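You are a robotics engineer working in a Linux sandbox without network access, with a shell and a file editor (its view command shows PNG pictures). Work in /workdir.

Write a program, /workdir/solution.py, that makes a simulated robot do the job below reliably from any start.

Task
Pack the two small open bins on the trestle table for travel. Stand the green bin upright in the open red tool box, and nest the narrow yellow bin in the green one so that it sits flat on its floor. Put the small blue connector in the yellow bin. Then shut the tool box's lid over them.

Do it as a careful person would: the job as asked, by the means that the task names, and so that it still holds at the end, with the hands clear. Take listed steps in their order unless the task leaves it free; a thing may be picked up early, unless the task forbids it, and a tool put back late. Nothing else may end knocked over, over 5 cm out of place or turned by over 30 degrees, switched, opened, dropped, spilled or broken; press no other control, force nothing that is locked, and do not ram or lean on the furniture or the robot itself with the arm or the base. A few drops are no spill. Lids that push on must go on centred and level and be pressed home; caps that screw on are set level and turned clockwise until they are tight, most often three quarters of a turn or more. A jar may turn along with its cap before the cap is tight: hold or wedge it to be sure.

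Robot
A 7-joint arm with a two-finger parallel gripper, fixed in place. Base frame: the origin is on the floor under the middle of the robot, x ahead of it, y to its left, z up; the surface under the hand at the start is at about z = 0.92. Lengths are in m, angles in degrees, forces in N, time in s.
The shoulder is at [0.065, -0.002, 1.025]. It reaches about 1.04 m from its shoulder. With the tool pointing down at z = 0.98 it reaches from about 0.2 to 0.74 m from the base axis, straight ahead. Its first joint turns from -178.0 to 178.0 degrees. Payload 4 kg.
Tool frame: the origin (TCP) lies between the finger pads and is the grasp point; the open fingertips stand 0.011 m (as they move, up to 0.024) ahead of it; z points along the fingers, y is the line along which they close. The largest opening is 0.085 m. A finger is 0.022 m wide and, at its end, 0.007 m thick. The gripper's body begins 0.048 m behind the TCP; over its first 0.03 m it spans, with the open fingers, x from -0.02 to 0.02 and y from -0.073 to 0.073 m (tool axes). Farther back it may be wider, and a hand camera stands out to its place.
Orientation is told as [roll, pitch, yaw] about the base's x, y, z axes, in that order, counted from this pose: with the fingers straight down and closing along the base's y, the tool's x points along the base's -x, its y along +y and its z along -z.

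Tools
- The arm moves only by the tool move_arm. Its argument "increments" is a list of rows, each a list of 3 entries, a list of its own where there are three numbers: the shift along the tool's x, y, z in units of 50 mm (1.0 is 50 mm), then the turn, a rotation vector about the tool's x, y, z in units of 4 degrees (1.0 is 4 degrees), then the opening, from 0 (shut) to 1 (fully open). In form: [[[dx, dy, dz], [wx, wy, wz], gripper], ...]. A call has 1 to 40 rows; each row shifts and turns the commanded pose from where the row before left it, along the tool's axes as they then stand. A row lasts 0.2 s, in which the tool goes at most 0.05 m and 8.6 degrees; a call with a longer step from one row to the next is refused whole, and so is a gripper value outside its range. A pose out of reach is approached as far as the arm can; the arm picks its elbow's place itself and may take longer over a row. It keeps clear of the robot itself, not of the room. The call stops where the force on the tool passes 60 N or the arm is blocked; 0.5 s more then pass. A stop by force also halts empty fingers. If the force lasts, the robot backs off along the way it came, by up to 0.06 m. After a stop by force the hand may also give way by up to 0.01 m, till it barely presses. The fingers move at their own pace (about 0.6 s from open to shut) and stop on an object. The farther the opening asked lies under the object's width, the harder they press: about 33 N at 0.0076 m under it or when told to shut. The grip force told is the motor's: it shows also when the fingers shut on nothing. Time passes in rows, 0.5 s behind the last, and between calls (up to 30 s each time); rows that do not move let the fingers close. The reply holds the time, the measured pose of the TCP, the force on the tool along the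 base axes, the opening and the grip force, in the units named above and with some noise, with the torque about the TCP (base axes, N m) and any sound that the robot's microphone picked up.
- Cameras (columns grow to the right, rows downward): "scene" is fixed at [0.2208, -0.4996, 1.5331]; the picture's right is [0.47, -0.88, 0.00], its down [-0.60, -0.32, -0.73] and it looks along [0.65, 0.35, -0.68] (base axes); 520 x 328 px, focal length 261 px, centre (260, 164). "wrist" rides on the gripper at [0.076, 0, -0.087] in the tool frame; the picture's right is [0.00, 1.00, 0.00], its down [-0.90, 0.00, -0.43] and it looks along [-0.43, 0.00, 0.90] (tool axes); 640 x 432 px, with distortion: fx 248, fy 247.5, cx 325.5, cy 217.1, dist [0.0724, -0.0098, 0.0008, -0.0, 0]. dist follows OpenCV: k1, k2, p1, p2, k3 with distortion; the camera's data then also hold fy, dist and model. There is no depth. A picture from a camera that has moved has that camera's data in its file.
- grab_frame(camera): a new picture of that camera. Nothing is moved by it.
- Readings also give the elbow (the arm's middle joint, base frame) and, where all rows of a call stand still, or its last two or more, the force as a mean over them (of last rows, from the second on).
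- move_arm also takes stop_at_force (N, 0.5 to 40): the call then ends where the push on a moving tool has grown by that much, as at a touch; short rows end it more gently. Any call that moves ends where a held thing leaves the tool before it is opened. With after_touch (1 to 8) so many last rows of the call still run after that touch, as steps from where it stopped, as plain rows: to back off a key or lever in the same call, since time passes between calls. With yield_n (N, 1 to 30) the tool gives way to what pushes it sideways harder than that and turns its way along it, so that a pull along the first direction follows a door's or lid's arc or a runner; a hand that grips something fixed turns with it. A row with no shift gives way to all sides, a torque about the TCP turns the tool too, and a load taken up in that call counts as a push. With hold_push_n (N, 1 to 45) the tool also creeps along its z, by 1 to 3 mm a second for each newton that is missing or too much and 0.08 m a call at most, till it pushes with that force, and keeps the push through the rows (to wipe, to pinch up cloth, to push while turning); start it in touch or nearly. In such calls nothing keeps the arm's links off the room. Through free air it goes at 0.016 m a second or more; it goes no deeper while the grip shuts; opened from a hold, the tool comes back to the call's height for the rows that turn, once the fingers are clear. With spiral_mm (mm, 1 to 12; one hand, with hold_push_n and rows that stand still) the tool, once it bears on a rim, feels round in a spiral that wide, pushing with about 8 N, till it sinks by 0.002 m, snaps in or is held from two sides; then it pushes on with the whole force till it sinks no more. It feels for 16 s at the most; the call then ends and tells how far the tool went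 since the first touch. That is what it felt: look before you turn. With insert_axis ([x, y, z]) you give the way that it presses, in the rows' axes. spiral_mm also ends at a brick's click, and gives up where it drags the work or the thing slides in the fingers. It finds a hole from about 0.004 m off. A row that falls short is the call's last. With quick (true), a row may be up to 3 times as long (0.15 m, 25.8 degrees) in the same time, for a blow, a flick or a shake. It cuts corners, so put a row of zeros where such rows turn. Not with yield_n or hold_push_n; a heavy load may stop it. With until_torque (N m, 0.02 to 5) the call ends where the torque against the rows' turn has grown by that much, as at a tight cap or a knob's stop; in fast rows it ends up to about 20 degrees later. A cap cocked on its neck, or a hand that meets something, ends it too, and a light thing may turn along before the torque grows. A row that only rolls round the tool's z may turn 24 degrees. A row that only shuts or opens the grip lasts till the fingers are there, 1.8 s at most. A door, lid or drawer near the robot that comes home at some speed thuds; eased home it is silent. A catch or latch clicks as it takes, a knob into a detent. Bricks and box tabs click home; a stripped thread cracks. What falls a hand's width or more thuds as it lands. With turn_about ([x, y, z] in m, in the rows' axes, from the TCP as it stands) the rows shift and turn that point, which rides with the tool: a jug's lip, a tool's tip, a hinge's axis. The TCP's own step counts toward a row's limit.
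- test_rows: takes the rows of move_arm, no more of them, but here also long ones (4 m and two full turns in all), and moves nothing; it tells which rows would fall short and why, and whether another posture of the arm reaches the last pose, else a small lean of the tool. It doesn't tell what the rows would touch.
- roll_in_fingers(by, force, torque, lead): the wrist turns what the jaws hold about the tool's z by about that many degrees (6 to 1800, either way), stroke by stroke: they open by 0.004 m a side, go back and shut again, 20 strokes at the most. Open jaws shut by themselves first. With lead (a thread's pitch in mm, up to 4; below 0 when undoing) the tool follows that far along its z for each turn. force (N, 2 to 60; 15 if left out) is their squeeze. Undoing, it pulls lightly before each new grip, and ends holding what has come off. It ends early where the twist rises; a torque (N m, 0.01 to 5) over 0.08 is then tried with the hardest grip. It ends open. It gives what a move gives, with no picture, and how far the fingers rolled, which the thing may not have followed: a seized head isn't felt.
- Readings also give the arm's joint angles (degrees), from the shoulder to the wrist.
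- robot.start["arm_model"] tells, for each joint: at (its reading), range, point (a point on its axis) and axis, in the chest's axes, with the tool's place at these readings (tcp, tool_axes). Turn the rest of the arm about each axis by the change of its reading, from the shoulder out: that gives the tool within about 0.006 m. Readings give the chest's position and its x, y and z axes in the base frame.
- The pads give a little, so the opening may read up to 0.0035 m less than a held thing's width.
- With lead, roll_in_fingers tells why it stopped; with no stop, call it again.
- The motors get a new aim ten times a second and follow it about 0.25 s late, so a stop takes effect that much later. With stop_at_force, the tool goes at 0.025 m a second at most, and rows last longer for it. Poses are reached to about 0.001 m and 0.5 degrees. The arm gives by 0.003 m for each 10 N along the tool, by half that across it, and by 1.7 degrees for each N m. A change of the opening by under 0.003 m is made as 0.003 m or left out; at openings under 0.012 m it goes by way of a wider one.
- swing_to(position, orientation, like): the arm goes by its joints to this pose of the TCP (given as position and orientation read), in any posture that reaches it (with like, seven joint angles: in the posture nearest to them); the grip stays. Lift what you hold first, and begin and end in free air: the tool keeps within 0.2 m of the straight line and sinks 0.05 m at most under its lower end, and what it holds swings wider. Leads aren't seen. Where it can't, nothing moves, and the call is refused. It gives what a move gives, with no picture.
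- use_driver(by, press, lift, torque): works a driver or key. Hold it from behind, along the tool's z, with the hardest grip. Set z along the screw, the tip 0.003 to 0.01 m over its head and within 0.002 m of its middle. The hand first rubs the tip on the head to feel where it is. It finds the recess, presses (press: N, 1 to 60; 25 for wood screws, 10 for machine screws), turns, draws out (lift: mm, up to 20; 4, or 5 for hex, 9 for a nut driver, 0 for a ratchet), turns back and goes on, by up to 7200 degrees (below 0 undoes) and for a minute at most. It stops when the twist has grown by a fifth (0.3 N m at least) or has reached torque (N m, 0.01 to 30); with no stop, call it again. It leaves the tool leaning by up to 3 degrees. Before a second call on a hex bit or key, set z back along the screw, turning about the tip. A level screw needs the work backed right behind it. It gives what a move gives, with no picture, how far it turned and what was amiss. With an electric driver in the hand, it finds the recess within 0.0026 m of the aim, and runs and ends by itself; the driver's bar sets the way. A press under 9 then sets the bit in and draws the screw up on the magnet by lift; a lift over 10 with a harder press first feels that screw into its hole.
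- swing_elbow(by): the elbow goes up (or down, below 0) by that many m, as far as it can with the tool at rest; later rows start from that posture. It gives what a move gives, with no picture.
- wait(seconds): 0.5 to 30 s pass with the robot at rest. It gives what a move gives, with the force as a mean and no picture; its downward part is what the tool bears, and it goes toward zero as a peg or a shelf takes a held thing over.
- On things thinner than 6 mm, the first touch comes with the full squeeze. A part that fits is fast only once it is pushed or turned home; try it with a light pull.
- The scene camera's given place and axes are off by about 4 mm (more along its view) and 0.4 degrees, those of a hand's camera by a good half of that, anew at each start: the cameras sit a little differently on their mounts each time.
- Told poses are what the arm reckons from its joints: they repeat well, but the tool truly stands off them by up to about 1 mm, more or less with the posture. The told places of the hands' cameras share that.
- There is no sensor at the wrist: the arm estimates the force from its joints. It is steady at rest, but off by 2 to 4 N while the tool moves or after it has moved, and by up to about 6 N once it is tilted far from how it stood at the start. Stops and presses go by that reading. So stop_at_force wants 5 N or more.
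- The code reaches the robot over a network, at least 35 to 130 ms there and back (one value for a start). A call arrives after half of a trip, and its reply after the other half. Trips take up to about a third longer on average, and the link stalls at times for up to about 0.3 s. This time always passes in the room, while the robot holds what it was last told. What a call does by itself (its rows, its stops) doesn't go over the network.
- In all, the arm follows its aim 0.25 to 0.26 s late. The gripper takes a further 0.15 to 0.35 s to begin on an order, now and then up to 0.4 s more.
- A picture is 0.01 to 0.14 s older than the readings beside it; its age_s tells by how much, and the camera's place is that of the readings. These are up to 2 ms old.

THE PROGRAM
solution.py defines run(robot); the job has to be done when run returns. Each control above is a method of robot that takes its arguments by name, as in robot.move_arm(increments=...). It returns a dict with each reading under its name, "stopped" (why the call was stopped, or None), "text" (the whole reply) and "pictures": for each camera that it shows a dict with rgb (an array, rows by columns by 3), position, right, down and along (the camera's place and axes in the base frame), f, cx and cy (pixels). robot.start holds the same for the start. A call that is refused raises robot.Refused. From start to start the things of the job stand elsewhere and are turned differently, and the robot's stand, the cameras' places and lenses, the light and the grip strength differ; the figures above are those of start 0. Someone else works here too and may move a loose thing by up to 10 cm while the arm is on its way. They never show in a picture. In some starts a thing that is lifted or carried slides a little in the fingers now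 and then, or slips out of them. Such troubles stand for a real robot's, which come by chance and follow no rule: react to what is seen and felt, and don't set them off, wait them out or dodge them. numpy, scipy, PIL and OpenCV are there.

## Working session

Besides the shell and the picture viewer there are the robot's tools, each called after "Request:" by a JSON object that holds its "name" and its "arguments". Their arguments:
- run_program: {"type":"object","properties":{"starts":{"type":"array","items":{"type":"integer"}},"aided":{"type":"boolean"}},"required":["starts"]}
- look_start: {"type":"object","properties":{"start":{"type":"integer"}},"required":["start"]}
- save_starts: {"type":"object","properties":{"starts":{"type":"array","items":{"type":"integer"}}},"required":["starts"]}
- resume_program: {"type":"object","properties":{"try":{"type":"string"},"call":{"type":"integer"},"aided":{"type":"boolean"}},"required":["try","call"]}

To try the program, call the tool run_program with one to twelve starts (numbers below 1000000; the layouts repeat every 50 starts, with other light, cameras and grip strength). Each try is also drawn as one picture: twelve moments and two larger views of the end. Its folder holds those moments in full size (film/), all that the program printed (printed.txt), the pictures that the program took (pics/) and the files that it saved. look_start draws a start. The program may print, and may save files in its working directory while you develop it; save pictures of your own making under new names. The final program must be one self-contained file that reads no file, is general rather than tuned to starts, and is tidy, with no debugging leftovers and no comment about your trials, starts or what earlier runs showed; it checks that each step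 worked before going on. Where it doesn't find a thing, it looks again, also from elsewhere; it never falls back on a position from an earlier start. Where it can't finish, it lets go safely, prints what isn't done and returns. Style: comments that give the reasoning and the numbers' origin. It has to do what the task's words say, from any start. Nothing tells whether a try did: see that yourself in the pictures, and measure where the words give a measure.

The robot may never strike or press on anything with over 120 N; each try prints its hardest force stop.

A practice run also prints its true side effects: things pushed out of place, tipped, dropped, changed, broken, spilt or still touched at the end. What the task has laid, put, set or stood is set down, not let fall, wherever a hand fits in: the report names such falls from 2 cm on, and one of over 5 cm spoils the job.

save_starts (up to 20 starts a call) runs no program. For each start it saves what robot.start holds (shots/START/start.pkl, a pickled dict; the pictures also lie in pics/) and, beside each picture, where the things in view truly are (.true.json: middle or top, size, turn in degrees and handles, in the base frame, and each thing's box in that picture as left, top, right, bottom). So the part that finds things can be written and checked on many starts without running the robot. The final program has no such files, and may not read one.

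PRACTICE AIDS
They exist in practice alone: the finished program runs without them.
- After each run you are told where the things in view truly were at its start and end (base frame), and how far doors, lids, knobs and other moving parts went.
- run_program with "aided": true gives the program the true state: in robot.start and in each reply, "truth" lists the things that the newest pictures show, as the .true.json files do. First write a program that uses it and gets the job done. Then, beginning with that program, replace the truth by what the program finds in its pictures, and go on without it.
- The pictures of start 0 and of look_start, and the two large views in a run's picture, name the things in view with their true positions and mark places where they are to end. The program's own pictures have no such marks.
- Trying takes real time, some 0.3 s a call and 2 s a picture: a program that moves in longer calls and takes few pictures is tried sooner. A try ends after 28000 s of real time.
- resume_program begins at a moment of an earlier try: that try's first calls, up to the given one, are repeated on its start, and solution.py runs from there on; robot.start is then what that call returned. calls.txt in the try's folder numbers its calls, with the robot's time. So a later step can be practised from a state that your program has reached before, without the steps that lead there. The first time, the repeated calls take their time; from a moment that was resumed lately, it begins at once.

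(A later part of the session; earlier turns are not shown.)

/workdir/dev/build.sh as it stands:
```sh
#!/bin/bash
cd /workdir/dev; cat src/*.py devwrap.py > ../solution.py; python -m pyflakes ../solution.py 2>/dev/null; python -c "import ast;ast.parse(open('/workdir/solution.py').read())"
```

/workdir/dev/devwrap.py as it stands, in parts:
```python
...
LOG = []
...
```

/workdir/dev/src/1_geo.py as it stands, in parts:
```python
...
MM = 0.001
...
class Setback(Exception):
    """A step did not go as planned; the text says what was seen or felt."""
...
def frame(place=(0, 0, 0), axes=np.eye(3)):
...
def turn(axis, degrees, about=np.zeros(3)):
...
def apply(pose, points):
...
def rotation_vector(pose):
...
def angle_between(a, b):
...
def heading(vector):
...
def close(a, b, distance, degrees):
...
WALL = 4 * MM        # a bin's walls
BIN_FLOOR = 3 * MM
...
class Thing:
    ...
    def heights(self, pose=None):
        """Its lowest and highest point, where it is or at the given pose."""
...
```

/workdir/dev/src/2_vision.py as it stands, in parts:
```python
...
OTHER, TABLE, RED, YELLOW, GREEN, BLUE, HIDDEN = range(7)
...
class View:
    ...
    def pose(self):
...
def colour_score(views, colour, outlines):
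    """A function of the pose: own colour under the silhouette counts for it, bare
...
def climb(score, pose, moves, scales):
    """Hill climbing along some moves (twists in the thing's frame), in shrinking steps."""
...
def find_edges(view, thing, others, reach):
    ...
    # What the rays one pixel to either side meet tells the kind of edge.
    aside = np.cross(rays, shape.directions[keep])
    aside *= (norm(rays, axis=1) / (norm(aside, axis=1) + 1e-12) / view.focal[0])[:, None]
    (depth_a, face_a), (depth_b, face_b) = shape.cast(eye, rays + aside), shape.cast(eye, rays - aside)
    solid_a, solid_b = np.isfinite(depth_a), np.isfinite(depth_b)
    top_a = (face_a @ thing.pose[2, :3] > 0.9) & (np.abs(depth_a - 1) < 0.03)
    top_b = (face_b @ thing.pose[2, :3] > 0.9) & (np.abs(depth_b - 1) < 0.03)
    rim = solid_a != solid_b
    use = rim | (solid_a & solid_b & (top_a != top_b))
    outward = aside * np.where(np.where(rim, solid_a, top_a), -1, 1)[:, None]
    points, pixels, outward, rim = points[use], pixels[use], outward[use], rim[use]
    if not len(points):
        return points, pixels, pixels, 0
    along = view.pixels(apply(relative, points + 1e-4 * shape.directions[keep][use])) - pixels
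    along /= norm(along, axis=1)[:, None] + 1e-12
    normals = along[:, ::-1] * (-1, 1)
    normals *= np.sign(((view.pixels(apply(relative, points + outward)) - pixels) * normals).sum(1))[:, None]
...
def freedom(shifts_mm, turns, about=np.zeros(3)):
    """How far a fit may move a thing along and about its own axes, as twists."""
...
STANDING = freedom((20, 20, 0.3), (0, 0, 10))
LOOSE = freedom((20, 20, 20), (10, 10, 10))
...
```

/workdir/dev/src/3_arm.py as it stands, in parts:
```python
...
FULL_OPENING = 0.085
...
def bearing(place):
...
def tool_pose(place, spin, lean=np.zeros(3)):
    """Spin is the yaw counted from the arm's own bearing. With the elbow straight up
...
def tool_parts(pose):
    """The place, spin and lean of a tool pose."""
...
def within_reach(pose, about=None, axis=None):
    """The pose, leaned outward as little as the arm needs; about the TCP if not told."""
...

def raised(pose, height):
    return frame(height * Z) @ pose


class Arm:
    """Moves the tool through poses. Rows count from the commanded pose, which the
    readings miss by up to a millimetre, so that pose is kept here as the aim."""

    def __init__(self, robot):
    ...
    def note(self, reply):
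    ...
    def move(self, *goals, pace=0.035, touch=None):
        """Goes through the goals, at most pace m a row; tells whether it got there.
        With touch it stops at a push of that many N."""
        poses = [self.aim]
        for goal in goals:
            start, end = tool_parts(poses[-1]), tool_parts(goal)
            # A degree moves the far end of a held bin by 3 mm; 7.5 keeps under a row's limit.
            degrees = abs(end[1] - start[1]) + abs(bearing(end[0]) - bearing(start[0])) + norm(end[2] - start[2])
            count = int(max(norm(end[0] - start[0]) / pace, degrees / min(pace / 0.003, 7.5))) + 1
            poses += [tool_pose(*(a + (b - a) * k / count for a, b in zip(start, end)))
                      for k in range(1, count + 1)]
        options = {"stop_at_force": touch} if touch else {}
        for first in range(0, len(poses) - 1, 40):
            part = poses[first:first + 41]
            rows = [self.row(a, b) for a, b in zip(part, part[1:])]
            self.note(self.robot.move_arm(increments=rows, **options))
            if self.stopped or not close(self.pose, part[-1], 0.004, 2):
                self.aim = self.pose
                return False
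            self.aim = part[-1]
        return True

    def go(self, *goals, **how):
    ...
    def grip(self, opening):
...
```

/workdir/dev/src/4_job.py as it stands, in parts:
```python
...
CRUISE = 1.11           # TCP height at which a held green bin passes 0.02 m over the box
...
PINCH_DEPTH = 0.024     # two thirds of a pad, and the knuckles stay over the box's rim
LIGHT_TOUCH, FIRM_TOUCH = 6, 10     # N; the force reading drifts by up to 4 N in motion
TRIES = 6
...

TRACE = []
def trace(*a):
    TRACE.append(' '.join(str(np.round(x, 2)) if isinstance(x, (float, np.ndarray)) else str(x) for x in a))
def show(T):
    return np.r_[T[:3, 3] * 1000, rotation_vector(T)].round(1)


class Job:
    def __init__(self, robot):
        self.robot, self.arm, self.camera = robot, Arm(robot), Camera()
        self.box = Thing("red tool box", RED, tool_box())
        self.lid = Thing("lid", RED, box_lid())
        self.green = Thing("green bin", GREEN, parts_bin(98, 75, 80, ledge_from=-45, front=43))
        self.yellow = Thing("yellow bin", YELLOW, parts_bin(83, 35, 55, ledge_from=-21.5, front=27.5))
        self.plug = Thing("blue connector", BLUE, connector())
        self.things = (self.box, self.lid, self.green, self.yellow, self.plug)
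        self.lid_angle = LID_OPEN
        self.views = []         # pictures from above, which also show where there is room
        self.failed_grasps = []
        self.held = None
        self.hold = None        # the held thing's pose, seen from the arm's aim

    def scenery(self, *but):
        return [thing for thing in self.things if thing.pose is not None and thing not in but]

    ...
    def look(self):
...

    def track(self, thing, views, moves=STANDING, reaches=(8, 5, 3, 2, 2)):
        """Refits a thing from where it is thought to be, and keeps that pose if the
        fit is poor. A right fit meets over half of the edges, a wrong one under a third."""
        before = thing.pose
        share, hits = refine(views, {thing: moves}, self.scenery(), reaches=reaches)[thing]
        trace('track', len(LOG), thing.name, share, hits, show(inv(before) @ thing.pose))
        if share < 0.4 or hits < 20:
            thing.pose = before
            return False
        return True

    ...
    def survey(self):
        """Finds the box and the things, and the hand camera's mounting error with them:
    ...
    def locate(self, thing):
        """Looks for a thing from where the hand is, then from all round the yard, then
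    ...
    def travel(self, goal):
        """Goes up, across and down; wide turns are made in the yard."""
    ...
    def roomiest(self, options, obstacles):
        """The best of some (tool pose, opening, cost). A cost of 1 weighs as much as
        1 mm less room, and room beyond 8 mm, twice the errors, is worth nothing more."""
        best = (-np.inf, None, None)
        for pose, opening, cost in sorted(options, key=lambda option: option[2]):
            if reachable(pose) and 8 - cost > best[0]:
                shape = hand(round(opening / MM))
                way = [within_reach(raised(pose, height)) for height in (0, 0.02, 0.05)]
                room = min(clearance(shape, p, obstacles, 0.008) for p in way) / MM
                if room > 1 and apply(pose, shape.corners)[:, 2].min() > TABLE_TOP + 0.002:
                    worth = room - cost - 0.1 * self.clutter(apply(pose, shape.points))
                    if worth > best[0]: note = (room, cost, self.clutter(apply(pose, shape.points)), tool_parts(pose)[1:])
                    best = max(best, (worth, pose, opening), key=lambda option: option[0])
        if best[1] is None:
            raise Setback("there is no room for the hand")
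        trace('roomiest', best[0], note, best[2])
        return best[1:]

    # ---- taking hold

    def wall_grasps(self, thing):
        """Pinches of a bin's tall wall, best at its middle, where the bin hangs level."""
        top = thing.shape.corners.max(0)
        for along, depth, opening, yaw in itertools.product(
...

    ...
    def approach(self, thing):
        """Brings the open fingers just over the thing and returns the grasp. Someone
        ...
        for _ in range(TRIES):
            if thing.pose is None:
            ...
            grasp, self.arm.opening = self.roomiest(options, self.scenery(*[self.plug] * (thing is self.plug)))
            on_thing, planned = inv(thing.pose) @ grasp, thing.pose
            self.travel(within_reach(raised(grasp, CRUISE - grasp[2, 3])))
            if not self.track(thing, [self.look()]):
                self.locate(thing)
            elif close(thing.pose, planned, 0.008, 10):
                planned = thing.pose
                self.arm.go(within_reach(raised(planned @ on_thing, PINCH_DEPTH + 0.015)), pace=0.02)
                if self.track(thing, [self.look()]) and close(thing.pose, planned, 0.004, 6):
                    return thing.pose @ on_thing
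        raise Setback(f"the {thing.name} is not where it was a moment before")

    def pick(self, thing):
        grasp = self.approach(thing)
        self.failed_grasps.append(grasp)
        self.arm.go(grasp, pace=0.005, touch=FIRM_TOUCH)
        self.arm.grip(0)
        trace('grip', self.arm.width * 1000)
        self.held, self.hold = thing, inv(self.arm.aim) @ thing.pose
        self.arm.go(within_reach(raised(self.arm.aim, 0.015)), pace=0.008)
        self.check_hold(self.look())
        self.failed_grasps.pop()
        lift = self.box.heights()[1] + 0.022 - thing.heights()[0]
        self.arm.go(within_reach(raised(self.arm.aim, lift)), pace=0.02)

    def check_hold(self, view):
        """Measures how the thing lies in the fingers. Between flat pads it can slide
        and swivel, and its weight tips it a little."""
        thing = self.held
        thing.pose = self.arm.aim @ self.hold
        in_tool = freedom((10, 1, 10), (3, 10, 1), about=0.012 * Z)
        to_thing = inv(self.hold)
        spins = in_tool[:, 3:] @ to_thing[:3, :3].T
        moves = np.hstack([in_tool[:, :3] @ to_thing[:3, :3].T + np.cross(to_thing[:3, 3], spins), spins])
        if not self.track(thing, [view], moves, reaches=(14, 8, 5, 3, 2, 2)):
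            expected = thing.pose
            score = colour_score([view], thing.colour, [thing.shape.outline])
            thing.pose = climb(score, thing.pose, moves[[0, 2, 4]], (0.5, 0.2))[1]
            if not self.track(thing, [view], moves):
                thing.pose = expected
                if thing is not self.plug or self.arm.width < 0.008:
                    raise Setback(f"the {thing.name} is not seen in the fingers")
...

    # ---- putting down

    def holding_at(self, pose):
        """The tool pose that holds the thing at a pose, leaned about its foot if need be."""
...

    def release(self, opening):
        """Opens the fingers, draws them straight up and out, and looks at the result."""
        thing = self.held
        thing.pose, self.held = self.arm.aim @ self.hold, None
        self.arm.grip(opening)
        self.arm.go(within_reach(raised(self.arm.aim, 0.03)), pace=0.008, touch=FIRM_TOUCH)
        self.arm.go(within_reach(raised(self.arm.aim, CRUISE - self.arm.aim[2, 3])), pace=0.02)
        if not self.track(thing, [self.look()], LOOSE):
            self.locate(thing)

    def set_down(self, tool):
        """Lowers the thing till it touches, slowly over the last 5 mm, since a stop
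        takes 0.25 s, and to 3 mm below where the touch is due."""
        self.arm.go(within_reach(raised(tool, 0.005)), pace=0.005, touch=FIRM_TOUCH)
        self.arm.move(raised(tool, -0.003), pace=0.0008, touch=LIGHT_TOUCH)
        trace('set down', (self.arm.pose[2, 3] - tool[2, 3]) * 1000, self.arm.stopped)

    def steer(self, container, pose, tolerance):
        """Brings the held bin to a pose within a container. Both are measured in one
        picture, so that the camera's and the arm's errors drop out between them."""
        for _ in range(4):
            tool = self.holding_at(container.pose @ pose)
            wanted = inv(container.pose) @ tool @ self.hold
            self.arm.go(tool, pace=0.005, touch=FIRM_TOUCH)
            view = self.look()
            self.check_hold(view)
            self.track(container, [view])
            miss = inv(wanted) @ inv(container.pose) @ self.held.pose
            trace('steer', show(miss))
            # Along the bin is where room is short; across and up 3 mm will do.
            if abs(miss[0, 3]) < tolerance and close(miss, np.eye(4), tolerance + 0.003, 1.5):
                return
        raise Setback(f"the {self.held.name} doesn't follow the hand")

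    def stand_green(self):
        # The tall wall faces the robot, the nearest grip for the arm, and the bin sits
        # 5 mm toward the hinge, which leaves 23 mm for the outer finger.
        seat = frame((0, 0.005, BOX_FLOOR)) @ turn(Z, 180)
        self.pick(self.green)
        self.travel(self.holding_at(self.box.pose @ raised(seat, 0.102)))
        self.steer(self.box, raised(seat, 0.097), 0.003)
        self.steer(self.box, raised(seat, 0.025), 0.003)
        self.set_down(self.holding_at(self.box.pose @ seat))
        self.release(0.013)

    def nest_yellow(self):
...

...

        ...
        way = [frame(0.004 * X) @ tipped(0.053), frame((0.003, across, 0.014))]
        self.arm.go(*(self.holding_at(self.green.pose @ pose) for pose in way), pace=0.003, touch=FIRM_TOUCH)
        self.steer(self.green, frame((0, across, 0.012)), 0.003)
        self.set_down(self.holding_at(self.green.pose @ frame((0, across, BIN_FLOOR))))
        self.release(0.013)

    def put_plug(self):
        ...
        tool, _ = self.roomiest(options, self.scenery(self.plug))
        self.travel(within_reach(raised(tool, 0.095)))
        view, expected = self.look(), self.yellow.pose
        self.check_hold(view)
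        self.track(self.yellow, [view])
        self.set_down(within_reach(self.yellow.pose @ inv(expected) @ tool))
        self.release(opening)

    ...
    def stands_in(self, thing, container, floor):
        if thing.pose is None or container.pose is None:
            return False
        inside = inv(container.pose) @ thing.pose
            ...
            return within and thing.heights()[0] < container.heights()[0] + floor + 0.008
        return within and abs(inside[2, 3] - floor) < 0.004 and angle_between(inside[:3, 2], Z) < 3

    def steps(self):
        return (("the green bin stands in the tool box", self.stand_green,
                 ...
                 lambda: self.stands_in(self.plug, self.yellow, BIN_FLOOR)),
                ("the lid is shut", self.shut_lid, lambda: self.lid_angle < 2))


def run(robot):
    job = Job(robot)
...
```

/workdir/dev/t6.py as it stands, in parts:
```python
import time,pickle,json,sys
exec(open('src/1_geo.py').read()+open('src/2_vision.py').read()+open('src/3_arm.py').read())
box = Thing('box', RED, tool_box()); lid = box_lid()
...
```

```bash
cd /workdir/dev; python - <<'E'
import re
def sub(f,a,b,cnt=1):
    s=open(f).read(); assert a in s,(f,a); open(f,'w').write(s.replace(a,b))
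def between(f,a,b,new):
    s=open(f).read(); i=s.index(a); j=s.index(b,i) if b else len(s); open(f,'w').write(s[:i]+new+s[j:])
J='src/4_job.py'
sub(J,'ledge_from=-45, front=43','ledge_from=-45, front=44'); sub(J,'ledge_from=-21.5, front=27.5','ledge_from=-21, front=30.5')
sub('src/2_vision.py',"use = rim | (solid_a & solid_b & (top_a != top_b))","use = rim | (solid_a & solid_b & (top_a != top_b) & (thing.colour != BLUE))    # the connector's top is black")
sub('src/3_arm.py',"""            if self.stopped or not close(self.pose, part[-1], 0.004, 2):
""","""            if not self.stopped and not close(self.pose, part[-1], 0.002, 0.7):
                self.note(self.robot.wait(seconds=0.5))     # after a brisk move it is still settling
            if self.stopped or not close(self.pose, part[-1], 0.005, 2):
""")
between(J,'TRACE = []','class Job:','''#DEV
TRACE = []
def trace(*a):
    TRACE.append(' '.join(('[' + ' '.join('%.1f' % v for v in x) + ']') if isinstance(x, np.ndarray) else '%.2f' % x if isinstance(x, float) else str(x) for x in a))
def show(T):
    return np.r_[T[:3, 3] * 1000, rotation_vector(T)].round(1)
def versus(thing):
    for t in LOG[-1][2].get('truth') or []:
        n = t['name']
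        if n == 'parts bin': n = 'green bin' if sorted(t['size'])[1] > 0.1 else 'yellow bin'
        if {'battery connector': 'blue connector'}.get(n, n) == thing.name and thing.pose is not None:
            c = thing.middle - (thing.pose[:3, 1] * 0.01 if 'box' in n else 0)
            return 'err [%.1f %.1f %.1f] yaw %.1f tilt %.1f/%d' % (*((c - t['centre']) * 1000), (heading(thing.pose[:3, 0]) - t['yaw'] + 180) % 360 - 180, angle_between(thing.pose[:3, 2], Z), t['tilt'])
    return ''
#END


''')
sub(J,"trace('track', len(LOG), thing.name, share, hits, show(inv(before) @ thing.pose))","trace('track', len(LOG) - 1, thing.name[:6], share, int(hits), show(inv(before) @ thing.pose), versus(thing))")
sub(J,"""        self.held = None
        self.hold = None        # the held thing's pose, seen from the arm's aim
""","""        self.held = None
        self.hold = None        # the held thing's pose, seen from the arm's aim
        self.picked_at = None
        self.trail = []         # the way back out from between the things
""")
between(J,'    # ---- taking hold','    def wall_grasps','''    def creep(self, *goals, pace=0.005, touch=FIRM_TOUCH):
        """A guarded move between the things."""
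        for goal in goals:
            self.trail.append(self.arm.aim)
            self.arm.go(goal, pace=pace, touch=touch)

    # ---- taking hold

''')
sub(J,"way = [within_reach(raised(pose, height)) for height in (0, 0.02, 0.05)]","way = [backed(pose, distance) for distance in (0, 0.02, 0.04)]")
sub('src/3_arm.py','''def raised(pose, height):
    return frame(height * Z) @ pose
''','''def raised(pose, height):
    return frame(height * Z) @ pose


def backed(pose, distance):
    """The tool drawn back along its fingers."""
    return within_reach(pose @ frame(-distance * Z))
''')
between(J,'            on_thing, planned = inv(thing.pose) @ grasp','    # ---- putting down','''            on_thing, planned = inv(thing.pose) @ grasp, thing.pose
            ready = backed(grasp, PINCH_DEPTH + 0.016)
            self.travel(within_reach(raised(ready, max(CRUISE - ready[2, 3], 0.03))))
            if not self.track(thing, [self.look()]):
                self.locate(thing)
            elif close(thing.pose, planned, 0.008, 10):
                planned = thing.pose
                self.arm.go(backed(planned @ on_thing, PINCH_DEPTH + 0.016), pace=0.015)
                if self.track(thing, [self.look()]) and close(thing.pose, planned, 0.004, 6):
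                    return thing.pose @ on_thing
        raise Setback(f"the {thing.name} is not where it was a moment before")

    def pick(self, thing):
        """Grips the thing, unless it is held already, and lifts it over the box's rim."""
        if self.held is not thing:
            grasp, opening = self.approach(thing), self.arm.opening
            self.failed_grasps.append(grasp)
            self.creep(grasp)
            self.arm.grip(0)
            trace('grip', self.arm.width * 1000)
            thinnest, thickest = (0.01, 0.028) if thing is self.plug else (WALL / 2, 2 * WALL)
            if not thinnest < self.arm.width < thickest:
                self.arm.grip(opening)
                raise Setback(f"the fingers shut to {self.arm.width / MM:.0f} mm, not on the {thing.name}")
            self.held, self.hold, self.picked_at = thing, inv(self.arm.aim) @ thing.pose, self.arm.aim
            self.trail = []
            self.arm.go(within_reach(raised(self.arm.aim, 0.015)), pace=0.008)
            self.failed_grasps.pop()
        self.check_hold()
        lift = self.box.heights()[1] + 0.022 - thing.heights()[0]
        self.arm.go(within_reach(raised(self.arm.aim, max(lift, 0))), pace=0.02)

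    def check_hold(self):
        """Measures how a bin lies in the fingers and returns the picture. Flat pads keep
        it square, so it can only slide and swivel in their plane. The connector is
        mostly hidden there; it is small enough to be set down by touch however it lies."""
        thing, view = self.held, self.look()
        thing.pose = self.arm.aim @ self.hold
        if self.arm.width < WALL / 2:
            raise Setback(f"the {thing.name} has slipped out")
        if thing is not self.plug:
            pads = apply(inv(self.hold), 0.012 * Z)
            moves = freedom((10, 1, 10), (0, 10, 0.5), about=pads)
            if not self.track(thing, [view], moves, reaches=(10, 6, 4, 3, 2, 2), least=0.6):
                score = colour_score([view], thing.colour, [thing.shape.outline])
                thing.pose = climb(score, thing.pose, moves[[0, 2, 3]], (0.5, 0.2))[1]
                if not self.track(thing, [view], moves, least=0.6):
                    self.put_back()
                    raise Setback(f"the {thing.name} couldn't be measured in the fingers")
            self.hold = inv(self.arm.aim) @ thing.pose
            trace('hold', show(self.hold), self.arm.width * 1000)
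        return view

''')
sub(J,"def track(self, thing, views, moves=STANDING, reaches=(8, 5, 3, 2, 2)):","def track(self, thing, views, moves=STANDING, reaches=(8, 5, 3, 2, 2), least=0.4):")
sub(J,"if share < 0.4 or hits < 20:","if share < least or hits < 20:")
between(J,'    def release(self','    def stand_green','''    def release(self, opening):
        """Opens the fingers, draws them out, and measures where the thing has ended up."""
        thing = self.held
        thing.pose, self.held, self.trail = self.arm.aim @ self.hold, None, []
        self.arm.grip(opening)
        self.arm.go(backed(self.arm.aim, 0.03), pace=0.005, touch=FIRM_TOUCH)
        self.arm.go(within_reach(raised(self.arm.aim, CRUISE - self.arm.aim[2, 3])), pace=0.02)
        if not self.track(thing, self.look_down(), LOOSE):
            self.locate(thing)

    def look_down(self):
        """Two pictures between wide open fingers, 0.07 m apart for depth."""
        self.arm.grip(FULL_OPENING)
        views = [self.look()]
        place, spin, _ = tool_parts(self.arm.aim)
        self.arm.go(within_reach(tool_pose(place + apply(turn(Z, bearing(place)), -0.07 * X), spin)))
        return views + [self.look()]

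    def touch_down(self, tool, pace):
        """Goes on till the thing touches, at most to 3 mm below where that is due."""
        self.trail.append(self.arm.aim)
        self.arm.move(raised(tool, -0.003), pace=pace, touch=LIGHT_TOUCH)
        trace('set down', (self.arm.pose[2, 3] - tool[2, 3]) * 1000, self.arm.stopped)

    def set_down(self, tool, last):
        """A stop takes 0.25 s, so the last bit is slow enough to keep the touch light."""
        self.creep(within_reach(raised(tool, last)))
        self.touch_down(tool, pace=0.001)
        if self.arm.pose[2, 3] > tool[2, 3] + last:
            raise Setback(f"the {self.held.name} has met something too early")

    def put_back(self):
        """Sets the held thing down where it was taken from, by touch alone."""
        self.back_out()
        self.travel(within_reach(raised(self.picked_at, 0.11)))
        self.touch_down(self.picked_at, pace=0.002)
        self.release(self.arm.width + 0.012)

    def back_out(self):
        trail, self.trail = self.trail, []
        self.arm.move(*reversed(trail), pace=0.005)

    def steer(self, container, pose, tolerance):
        """Brings the held bin to a pose within a container. Both are measured in one
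        picture, so that the camera's and the arm's errors drop out between them."""
        for _ in range(4):
            tool = self.holding_at(container.pose @ pose)
            wanted = inv(container.pose) @ tool @ self.hold
            self.creep(tool)
            self.track(container, [self.check_hold()])
            miss = inv(wanted) @ inv(container.pose) @ self.held.pose
            trace('steer', show(miss))
            # Along the bin is where room is short; across and up 3 mm more will do.
            if abs(miss[0, 3]) < tolerance and close(miss, np.eye(4), tolerance + 0.003, 1.5):
                return
        raise Setback(f"the {self.held.name} doesn't follow the hand")

''')
sub(J,"self.set_down(self.holding_at(self.box.pose @ seat))","self.set_down(self.holding_at(self.box.pose @ seat), last=0.005)")
sub(J,"""        self.arm.go(*(self.holding_at(self.green.pose @ pose) for pose in way), pace=0.003, touch=FIRM_TOUCH)
""","""        self.creep(*(self.holding_at(self.green.pose @ pose) for pose in way), pace=0.003)
""")
sub(J,"frame((0, across, BIN_FLOOR))))\n","frame((0, across, BIN_FLOOR))), last=0.005)\n")
sub(J,"""        self.check_hold(self.look())
        foot =""","""        self.plug.pose = self.arm.aim @ self.hold
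        foot =""")
sub(J,"""        self.travel(within_reach(raised(tool, 0.095)))
        view, expected = self.look(), self.yellow.pose
        self.check_hold(view)
        self.track(self.yellow, [view])
        self.set_down(within_reach(self.yellow.pose @ inv(expected) @ tool))
""","""        in_bin = inv(self.yellow.pose) @ tool
        self.travel(within_reach(raised(backed(tool, 0.04), 0.06)))
        self.track(self.yellow, [self.check_hold()])
        tool = within_reach(self.yellow.pose @ in_bin)
        self.creep(backed(tool, 0.04))
        self.set_down(tool, last=0.012)
""")
between(J,'def run(robot):',None,'''    def recover(self):
        """Gets the hand out into free air; a thing that has slipped out must be found anew."""
        self.arm.grip(self.arm.opening)
        if self.held and self.arm.width < WALL / 2:
            self.held.pose, self.held = None, None
        self.back_out()

    def pack(self):
        self.survey()
        for _ in range(3 * TRIES):
            step = next((step for _, step, done in self.steps() if not done()), None)
            if step is None:
                return
            try:
                step()
            except Setback as setback:
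                print(f"Trying again: {setback}.")
                trace('SETBACK', len(LOG) - 1, setback)
                self.recover()


def run(robot):
    job = Job(robot)
    job.pack()
    missing = [aim for aim, _, done in job.steps() if not done()]
    print("Not done: " + "; ".join(missing) + "." if missing else "Done.")
''')
sub(J,"""        if thing.pose is None or container.pose is None:
            return False""","""        if thing.pose is None or container.pose is None or thing is self.held:
            return False""")
sub(J,'''        return within and abs(inside[2, 3] - floor) < 0.004 and angle_between(inside[:3, 2], Z) < 3

''','''        return within and abs(inside[2, 3] - floor) < 0.004 and angle_between(inside[:3, 2], Z) < 3

''')
s=open(J).read().replace('self.lid_angle < 2))\n\n\n    def recover','self.lid_angle < 2))\n\n    def recover'); open(J,'w').write(s)
E
./build.sh; grep -n "def creep" -B8 src/4_job.py | head -20
```

```text
182-                    worth = room - cost - 0.1 * self.clutter(apply(pose, shape.points))
183-                    if worth > best[0]: note = (room, cost, self.clutter(apply(pose, shape.points)), tool_parts(pose)[1:])
184-                    best = max(best, (worth, pose, opening), key=lambda option: option[0])
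185-        if best[1] is None:
186-            raise Setback("there is no room for the hand")
187-        trace('roomiest', best[0], note, best[2])
188-        return best[1:]
189-
190:    def creep(self, *goals, pace=0.005, touch=FIRM_TOUCH):
```

Request:
{"name": "run_program", "arguments": {"starts": [0,2,3,8], "aided": true}}

```text
start 0: the program ran to its end; ended at 196 s after 100 calls; force stops 0; side effects: none; picture: runs/010_start0/film.png
truly, at the start (base frame, m): parts bin middle [0.41, 0.103, 0.96], turned -176.0 degrees; red tool box inside top [0.73, -0.05, 0.927], turned -90.0 degrees; parts bin middle [0.371, -0.148, 0.947], turned 146.0 degrees; battery connector middle [0.56, -0.106, 0.932], turned -165.0 degrees; red tool box lid middle [0.878, -0.05, 1.105], turned to 100.0 degrees (shut 0.0, open 100.0); red tool box latch middle [0.62, -0.185, 0.994], turned to 80.0 degrees (shut 0.0, open 80.0); hexacopter fourth motor middle [0.324, 0.311, 1.044], turned to 0.0 degrees (shut 0.0, open 360.0); battery lead middle [0.371, -0.319, 0.93], turned -90.0 degrees; right folding arm middle [0.381, 0.355, 1.193], turned to -0.0 degrees (shut 0.0, open 70.0); satellite antenna middle [0.49, -0.35, 0.949], turned -90.0 degrees; hexacopter fifth motor middle [0.679, 0.202, 1.039], turned to 0.0 degrees (shut 0.0, open 360.0); red tool box middle [0.72, -0.05, 0.964], turned -90.0 degrees; far right folding arm middle [0.656, 0.263, 1.195], turned to -0.0 degrees (shut 0.0, open 72.0)
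truly, at the end (base frame, m): red tool box lid middle [0.728, -0.05, 1.036], turned to -0.0 degrees (shut 0.0, open 100.0); red tool box latch middle [0.62, -0.185, 0.994], turned to 80.0 degrees (shut 0.0, open 80.0); satellite antenna middle [0.49, -0.35, 0.949], turned -90.0 degrees; battery lead middle [0.371, -0.319, 0.93], turned -90.0 degrees; red tool box middle [0.72, -0.05, 0.964], turned -90.0 degrees; hexacopter fifth motor middle [0.679, 0.202, 1.039], turned to 0.0 degrees (shut 0.0, open 360.0); far right folding arm middle [0.656, 0.263, 1.195], turned to -0.0 degrees (shut 0.0, open 72.0); hexacopter fourth motor middle [0.324, 0.311, 1.044], turned to 0.0 degrees (shut 0.0, open 360.0); right folding arm middle [0.381, 0.355, 1.193], turned to -0.0 degrees (shut 0.0, open 70.0)
truly, parts that move: red tool box lid turns from 0 (shut) to 100 (open) degrees: 100 at the start, -0 to 100 on the way, -0 at the end; red tool box latch turns from 0 (shut) to 80 (open) degrees: 80 at the start, 80 to 80 on the way, 80 at the end; hexacopter fourth motor turns from 0 (shut) to 360 (open) degrees: 0 at the start, 0 to 0 on the way, 0 at the end; right folding arm turns from 0 (shut) to 70 (open) degrees: -0 at the start, -0 to -0 on the way, -0 at the end; hexacopter fifth motor turns from 0 (shut) to 360 (open) degrees: 0 at the start, 0 to 0 on the way, 0 at the end; far right folding arm turns from 0 (shut) to 72 (open) degrees: -0 at the start, -0 to -0 on the way, -0 at the end; flat blue case latch turns from 0 (shut) to 80 (open) degrees: -0 at the start, -0 to -0 on the way, -0 at the end; far left folding arm turns from 0 (shut) to 64 (open) degrees: -0 at the start, -0 to -0 on the way, -0 at the end
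Trying again: the arm fell short of its aim.
Done.

start 2: the program ran to its end; ended at 196 s after 99 calls; force stops 0; side effects: none; picture: runs/010_start2/film.png
truly, at the start (base frame, m): parts bin middle [0.403, 0.154, 0.96], turned -83.0 degrees; red tool box inside top [0.68, 0.0, 0.927], turned -90.0 degrees; parts bin middle [0.392, -0.073, 0.947], turned 159.0 degrees; battery connector middle [0.522, -0.183, 0.932], turned -160.0 degrees; red tool box lid middle [0.828, 0.0, 1.105], turned to 100.0 degrees (shut 0.0, open 100.0); red tool box latch middle [0.57, -0.135, 0.994], turned to 80.0 degrees (shut 0.0, open 80.0); battery lead middle [0.321, -0.269, 0.93], turned -90.0 degrees; satellite antenna middle [0.44, -0.3, 0.949], turned -90.0 degrees; red tool box middle [0.67, 0.0, 0.964], turned -90.0 degrees; hexacopter fifth motor middle [0.629, 0.252, 1.039], turned to 0.0 degrees (shut 0.0, open 360.0); hexacopter fourth motor middle [0.274, 0.361, 1.044], turned to 0.0 degrees (shut 0.0, open 360.0); right folding arm middle [0.331, 0.405, 1.193], turned to -0.0 degrees (shut 0.0, open 70.0)
truly, at the end (base frame, m): red tool box lid middle [0.678, 0.0, 1.036], turned to -0.0 degrees (shut 0.0, open 100.0); red tool box latch middle [0.57, -0.135, 0.994], turned to 80.0 degrees (shut 0.0, open 80.0); satellite antenna middle [0.44, -0.3, 0.949], turned -90.0 degrees; battery lead middle [0.321, -0.269, 0.93], turned -90.0 degrees; red tool box middle [0.67, 0.0, 0.964], turned -90.0 degrees; hexacopter fifth motor middle [0.629, 0.252, 1.039], turned to 0.0 degrees (shut 0.0, open 360.0); far right folding arm middle [0.606, 0.313, 1.195], turned to -0.0 degrees (shut 0.0, open 72.0); hexacopter fourth motor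 middle [0.274, 0.361, 1.044], turned to 0.0 degrees (shut 0.0, open 360.0)
truly, parts that move: red tool box lid turns from 0 (shut) to 100 (open) degrees: 100 at the start, -0 to 100 on the way, -0 at the end; red tool box latch turns from 0 (shut) to 80 (open) degrees: 80 at the start, 80 to 80 on the way, 80 at the end; hexacopter fifth motor turns from 0 (shut) to 360 (open) degrees: 0 at the start, 0 to 0 on the way, 0 at the end; hexacopter fourth motor turns from 0 (shut) to 360 (open) degrees: 0 at the start, 0 to 0 on the way, 0 at the end; right folding arm turns from 0 (shut) to 70 (open) degrees: -0 at the start, -0 to -0 on the way, -0 at the end; far right folding arm turns from 0 (shut) to 72 (open) degrees: -0 at the start, -0 to -0 on the way, -0 at the end; far left folding arm turns from 0 (shut) to 64 (open) degrees: -0 at the start, -0 to -0 on the way, -0 at the end; hexacopter sixth motor turns from 0 (shut) to 360 (open) degrees: 0 at the start, 0 to 0 on the way, 0 at the end
Done.

start 3: the program ran to its end; ended at 101 s after 54 calls; force stops 0; side effects: none; picture: runs/010_start3/film.png
truly, at the start (base frame, m): parts bin middle [0.368, 0.149, 0.96], turned 87.0 degrees; red tool box inside top [0.68, 0.0, 0.927], turned -90.0 degrees; parts bin middle [0.308, -0.103, 0.947], turned -99.0 degrees; battery connector middle [0.493, 0.063, 0.932], turned 3.0 degrees; red tool box lid middle [0.828, 0.0, 1.105], turned to 100.0 degrees (shut 0.0, open 100.0); red tool box latch middle [0.57, -0.135, 0.994], turned to 80.0 degrees (shut 0.0, open 80.0); battery lead middle [0.321, -0.269, 0.93], turned -90.0 degrees; red tool box middle [0.67, 0.0, 0.964], turned -90.0 degrees; hexacopter fifth motor middle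 [0.629, 0.252, 1.039], turned to 0.0 degrees (shut 0.0, open 360.0); satellite antenna middle [0.44, -0.3, 0.949], turned -90.0 degrees; hexacopter fourth motor middle [0.274, 0.361, 1.044], turned to 0.0 degrees (shut 0.0, open 360.0); far right folding arm middle [0.606, 0.313, 1.195], turned to -0.0 degrees (shut 0.0, open 72.0); right folding arm middle [0.331, 0.405, 1.193], turned to -0.0 degrees (shut 0.0, open 70.0)
truly, at the end (base frame, m): parts bin middle [0.684, 0.0, 0.967], turned 90.0 degrees; red tool box inside top [0.68, 0.0, 0.927], turned -90.0 degrees; parts bin middle [0.308, -0.103, 0.947], turned -99.0 degrees; battery connector middle [0.493, 0.063, 0.932], turned 3.0 degrees; red tool box lid middle [0.828, 0.0, 1.105], turned to 100.0 degrees (shut 0.0, open 100.0); red tool box middle [0.67, 0.0, 0.964], turned -90.0 degrees; red tool box latch middle [0.57, -0.135, 0.994], turned to 80.0 degrees (shut 0.0, open 80.0); hexacopter fifth motor middle [0.629, 0.252, 1.039], turned to 0.0 degrees (shut 0.0, open 360.0); far right folding arm middle [0.606, 0.313, 1.195], turned to -0.0 degrees (shut 0.0, open 72.0); satellite antenna middle [0.44, -0.3, 0.949], turned -90.0 degrees; battery lead middle [0.321, -0.269, 0.93], turned -90.0 degrees
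truly, parts that move: red tool box lid turns from 0 (shut) to 100 (open) degrees: 100 at the start, 100 to 100 on the way, 100 at the end; red tool box latch turns from 0 (shut) to 80 (open) degrees: 80 at the start, 80 to 80 on the way, 80 at the end; hexacopter fifth motor turns from 0 (shut) to 360 (open) degrees: 0 at the start, 0 to 0 on the way, 0 at the end; hexacopter fourth motor turns from 0 (shut) to 360 (open) degrees: 0 at the start, 0 to 0 on the way, 0 at the end; far right folding arm turns from 0 (shut) to 72 (open) degrees: -0 at the start, -0 to -0 on the way, -0 at the end; right folding arm turns from 0 (shut) to 70 (open) degrees: -0 at the start, -0 to -0 on the way, -0 at the end
Trying again: there is no room for the hand.
Trying again: there is no room for the hand.
Trying again: there is no room for the hand.
Trying again: there is no room for the hand.
Trying again: there is no room for the hand.
Trying again: there is no room for the hand.
Trying again: there is no room for the hand.
Trying again: there is no room for the hand.
Trying again: there is no room for the hand.
Trying again: there is no room for the hand.
Trying again: there is no room for the hand.
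Trying again: there is no room for the hand.
Trying again: there is no room for the hand.
Trying again: there is no room for the hand.
Trying again: there is no room for the hand.
Trying again: there is no room for the hand.
Trying again: there is no room for the hand.
Not done: the green bin stands in the tool box; the yellow bin sits in the green one; the connector is in the yellow bin; the lid is shut.

start 8: the program ran to its end; ended at 324 s after 272 calls; force stops 0; side effects: g bin is still touched; picture: runs/010_start8/film.png
truly, at the start (base frame, m): parts bin middle [0.342, 0.338, 0.96], turned -32.0 degrees; parts bin middle [0.535, 0.153, 0.947], turned -130.0 degrees; red tool box lid middle [0.691, 0.55, 1.105], turned to 100.0 degrees (shut 0.0, open 100.0); battery lead middle [0.523, 0.002, 0.93], turned -45.0 degrees; satellite antenna middle [0.629, 0.064, 0.949], turned -45.0 degrees; red tool box latch middle [0.605, 0.272, 0.994], turned to 80.0 degrees (shut 0.0, open 80.0)
truly, at the end (base frame, m): parts bin middle [0.624, 0.416, 0.967], turned 132.0 degrees; parts bin middle [0.595, 0.453, 1.057], turned 132.0 degrees; red tool box lid middle [0.691, 0.55, 1.105], turned to 100.0 degrees (shut 0.0, open 100.0); red tool box middle [0.58, 0.438, 0.964], turned -45.0 degrees; red tool box latch middle [0.605, 0.272, 0.994], turned to 80.0 degrees (shut 0.0, open 80.0); hexacopter fifth motor middle [0.373, 0.588, 1.039], turned to 0.0 degrees (shut 0.0, open 360.0); far right folding arm middle [0.313, 0.614, 1.195], turned to -0.0 degrees (shut 0.0, open 72.0); satellite antenna middle [0.629, 0.064, 0.949], turned -45.0 degrees
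truly, parts that move: red tool box lid turns from 0 (shut) to 100 (open) degrees: 100 at the start, 100 to 100 on the way, 100 at the end; red tool box latch turns from 0 (shut) to 80 (open) degrees: 80 at the start, 80 to 80 on the way, 80 at the end; far right folding arm turns from 0 (shut) to 72 (open) degrees: -0 at the start, -0 to -0 on the way, -0 at the end; right folding arm turns from 0 (shut) to 70 (open) degrees: -0 at the start, -0 to -0 on the way, -0 at the end; hexacopter fifth motor turns from 0 (shut) to 360 (open) degrees: 0 at the start, 0 to 0 on the way, 0 at the end; hexacopter fourth motor turns from 0 (shut) to 360 (open) degrees: 0 at the start, 0 to 0 on the way, 0 at the end; far left folding arm turns from 0 (shut) to 64 (open) degrees: -0 at the start, -0 to -0 on the way, -0 at the end
 by as much as was asked; the commanded pose now lies on the row's line, as far along as the tool got.
Trying again: stopped in row 4: the force on the tool changed by as much as was asked; the commanded pose now lies on the row's line, as far along as the tool got.
Trying again: stopped in row 4: the force on the tool changed by as much as was asked; the commanded pose now lies on the row's line, as far along as the tool got.
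Trying again: stopped in row 4: the force on the tool changed by as much as was asked; the commanded pose now lies on the row's line, as far along as the tool got.
Trying again: stopped in row 5: the force on the tool changed by as much as was asked; the commanded pose now lies on the row's line, as far along as the tool got.
Trying again: stopped in row 4: the force on the tool changed by as much as was asked; the commanded pose now lies on the row's line, as far along as the tool got.
Trying again: stopped in row 4: the force on the tool changed by as much as was asked; the commanded pose now lies on the row's line, as far along as the tool got.
Trying again: stopped in row 3: the force on the tool changed by as much as was asked; the commanded pose now lies on the row's line, as far along as the tool got.
Trying again: stopped in row 3: the force on the tool changed by as much as was asked; the commanded pose now lies on the row's line, as far along as the tool got.
Trying again: stopped in row 5: the force on the tool changed by as much as was asked; the commanded pose now lies on the row's line, as far along as the tool got.
Trying again: stopped in row 3: the force on the tool changed by as much as was asked; the commanded pose now lies on the row's line, as far along as the tool got.
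Trying again: stopped in row 4: the force on the tool changed by as much as was asked; the commanded pose now lies on the row's line, as far along as the tool got.
Trying again: stopped in row 4: the force on the tool changed by as much as was asked; the commanded pose now lies on the row's line, as far along as the tool got.
Trying again: stopped in row 4: the force on the tool changed by as much as was asked; the commanded pose now lies on the row's line, as far along as the tool got.
Trying again: stopped in row 5: the force on the tool changed by as much as was asked; the commanded pose now lies on the row's line, as far along as the tool got.
Not done: the yellow bin sits in the green one; the connector is in the yellow bin; the lid is shut.
```

```bash
cd /workdir/dev; echo S3; head -22 ../runs/010_start3/trace.txt | cut -c1-170; echo; echo S8; head -42 ../runs/010_start8/trace.txt | grep -v '^hold\|stands_in'| cut -c1-150; echo S0; grep -B3 -A2 SETBACK ../runs/010_start0/trace.txt | cut -c1-150; tail -6 ../runs/010_start0/trace.txt
```

```text
S3
search 10 green bin [(0.42, 1275), (0.31, 864), (0.3, 847), (0.41, 1261)]
search 10 yellow bin [(0.55, 1354), (0.37, 877), (0.38, 890), (0.56, 1364)]
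survey [4.1 2.3 -2.1 -0.1 0.2 -0.4] [0.5 0.5 0.7]
search 10 blue connector [(0.65, 303), (0.65, 303), (0.65, 303), (0.65, 303)]
stands_in green bin [-150.3 -314.2 -0.0 0.0 0.0 177.4]
roomiest 7.70 (np.float64(8.0), np.float64(0.3034928323458732), np.int64(0), (np.float64(234.62870982225718), array([ 0., -0.,  0.]))) 0.02
track 11 green  0.53 245 [-0.2 -1.1 0.1 0.0 0.0 -0.1] err [1.3 0.3 0.2] yaw 0.5 tilt 0.0/0
track 13 green  0.52 206 [-0.2 -0.4 0.4 0.0 0.0 -0.5] err [1.7 0.1 0.6] yaw 0.0 tilt 0.0/0
grip 3.90
track 17 green  0.86 165 [0.2 -0.6 -1.4 0.0 -0.4 0.1] err [1.3 1.0 0.1] yaw 0.1 tilt 0.4/1
hold [0.2 73.6 81.8 180.0 -0.2 -0.6] 3.90
track 21 green  0.69 131 [0.2 0.7 0.5 0.0 -0.2 0.3] err [0.4 0.5 1.6] yaw 0.5 tilt 0.2/0
hold [0.4 73.0 81.3 180.0 -0.7 -1.0] 3.90
track 21 red to 0.87 54 [-0.0 -3.3 -0.0 0.0 0.0 0.1] err [-11.9 0.1 -0.4] yaw 0.3 tilt 0.0/0
steer [0.2 -2.6 0.5 -0.0 -0.2 0.3]
track 23 green  0.64 122 [0.7 0.0 -0.4 0.0 -0.3 -0.3] err [0.8 0.9 0.8] yaw -0.0 tilt 0.3/1
hold [1.1 73.0 81.7 -180.0 0.1 1.4] 3.90
track 23 red to 0.34 30 [0.0 1.8 0.0 0.0 0.0 1.3] err [-10.1 -0.4 -0.4] yaw 1.6 tilt 0.0/0
steer [0.7 0.0 -0.4 -0.0 -0.3 -0.3]
set down -0.82 None
track 33 green  0.40 454 [0.9 2.8 3.5 1.7 -0.6 0.5] err [-0.8 0.9 0.6] yaw 0.8 tilt 1.8/0
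search 35 green bin [(0.5, 238), (0.25, 114), (0.59, 181), (0.18, 82)]

S8
search 10 green bin [(0.61, 1567), (0.44, 1295), (0.4, 1152), (0.61, 1553)]
search 10 yellow bin [(0.81, 1940), (0.52, 1263), (0.45, 1055), (0.39, 928)]
survey [-1.4 0.1 -3.3 -0.1 -0.4 0.2] [0.6 0.7 0.8]
search 10 blue connector [(0.84, 141), (0.84, 141), (0.84, 141), (0.84, 141)]
roomiest 7.24 (np.float64(8.0), np.float64(0.4616392474363202), np.int64(3), (np.float64(96.90493546146237), array([ 0., -0.,  0.]))) 0.02
track 11 green  0.84 395 [0.0 -0.4 0.1 0.0 0.0 -0.0] err [0.7 -1.6 0.0] yaw -0.0 tilt 0.0/0
track 13 green  0.02 19 [-0.0 0.3 0.0 0.0 0.0 -1.9] err [35.9 -50.4 0.0] yaw -2.9 tilt 0.0/0
roomiest 7.14 (np.float64(8.0), np.float64(0.4617438786348835), np.int64(4), (np.float64(96.88610184572097), array([ 0., -0.,  0.]))) 0.02
track 15 green  0.06 54 [4.4 2.4 -0.0 0.0 0.0 -4.6] err [40.8 -51.9 0.0] yaw -5.6 tilt 0.0/0
search 17 green bin [(0.53, 289), (0.27, 153), (0.2, 106), (0.33, 161)]
roomiest 6.61 (np.float64(8.0), np.float64(0.4921941632686202), np.int64(9), (np.float64(91.40505061164836), array([ 0., -0.,  0.]))) 0.02
track 18 green  0.83 389 [1.5 -0.0 0.0 0.0 0.0 -0.1] err [0.2 -1.4 0.1] yaw 0.1 tilt 0.0/0
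track 20 green  0.90 362 [-0.2 -0.5 -0.2 0.0 0.0 0.0] err [-0.2 -1.6 -0.1] yaw 0.2 tilt 0.0/0
grip 4.00
track 24 green  0.72 153 [0.2 -2.1 -1.6 0.0 -0.1 -0.2] err [-0.2 -2.5 -0.8] yaw -0.1 tilt 0.1/1
track 29 green  0.82 172 [-0.4 3.3 -4.9 0.0 -0.4 0.1] err [-0.6 0.4 -1.1] yaw -0.0 tilt 1.6/1
track 29 red to 0.98 62 [0.0 -1.2 0.0 0.0 0.0 -0.2] err [-7.7 -10.8 -0.5] yaw -0.3 tilt 0.0/0
steer [-0.4 2.1 -5.0 0.0 -0.4 0.3]
track 31 green  0.64 271 [-1.6 -0.1 0.6 -0.0 0.6 -0.7] err [-0.1 -0.7 -0.4] yaw -1.0 tilt 0.6/0
track 31 red to 0.79 70 [-0.0 1.0 0.1 0.0 0.0 0.4] err [-7.0 -10.2 -0.4] yaw 0.0 tilt 0.0/0
steer [-1.6 0.9 0.5 0.0 0.6 -1.0]
set down -1.30 None
track 40 green  0.51 632 [-3.3 -2.2 -0.6 -0.6 2.4 0.0] err [2.2 -1.1 -3.6] yaw -1.0 tilt 2.5/0
roomiest 7.50 (np.float64(8.0), np.float64(0.19505826353390981), np.int64(3), (np.float64(215.11048743610377), array([ 0., -0.,  0.]))) 0.02
track 42 yellow 0.92 261 [-0.9 -0.9 0.0 0.0 0.0 0.2] err [0.4 -0.7 0.3] yaw -0.2 tilt 0.0/0
track 44 yellow 0.93 246 [-0.3 0.5 0.2 0.0 0.0 -0.0] err [1.0 -0.8 0.5] yaw -0.2 tilt 0.0/0
grip 4.00
track 48 yellow 0.99 153 [-0.2 2.1 0.9 -0.0 -0.2 -0.4] err [0.9 -0.9 1.4] yaw -0.6 tilt 0.2/0
SETBACK 50 stopped in row 11: the held thing left the tool; the commanded pose is now the measured one
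search 53 yellow bin [(0.88, 397), (0.27, 120), (0.46, 111), (0.88, 398)]
roomiest 7.92 (np.float64(8.0), np.float64(0.07660690752092908), np.int64(0), (np.float64(193.78924335376723), array([ 0., -0.,  0.]))) 0.02
track 54 yellow 0.86 245 [-0.1 0.1 0.1 0.0 0.0 0.1] err [0.8 -1.4 0.6] yaw -0.7 tilt 0.0/0
track 56 yellow 0.88 235 [-0.2 0.0 0.2 0.0 0.0 0.1] err [0.9 -1.3 0.8] yaw -0.6 tilt 0.0/0
grip 4.00
S0
roomiest 3.98 (np.float64(4.23493634446911), np.float64(0.25000000000000006), np.int64(0), (np.float64(197.81393930983748), array([-0.07200782, -0.997
track 80 yellow 0.60 278 [-1.4 1.7 0.1 0.0 -0.0 0.1] err [-0.6 0.2 -1.2] yaw -0.2 tilt 1.9/0
set down 2.65 None
SETBACK 87 the arm fell short of its aim
stands_in green bin [-0.4 4.8 6.0 1.8 0.3 179.3]
stands_in yellow bin [-1.5 -8.7 3.2 -2.1 0.8 0.1]
stands_in green bin [-0.4 4.8 6.0 1.8 0.3 179.3]
stands_in yellow bin [-1.5 -8.7 3.2 -2.1 0.8 0.1]
stands_in blue connector [-0.5 0.1 5.7 0.4 0.4 -75.1]
stands_in green bin [-0.4 4.8 6.0 1.8 0.3 179.3]
stands_in yellow bin [-1.5 -8.7 3.2 -2.1 0.8 0.1]
stands_in blue connector [-0.5 0.1 5.7 0.4 0.4 -75.1]
```

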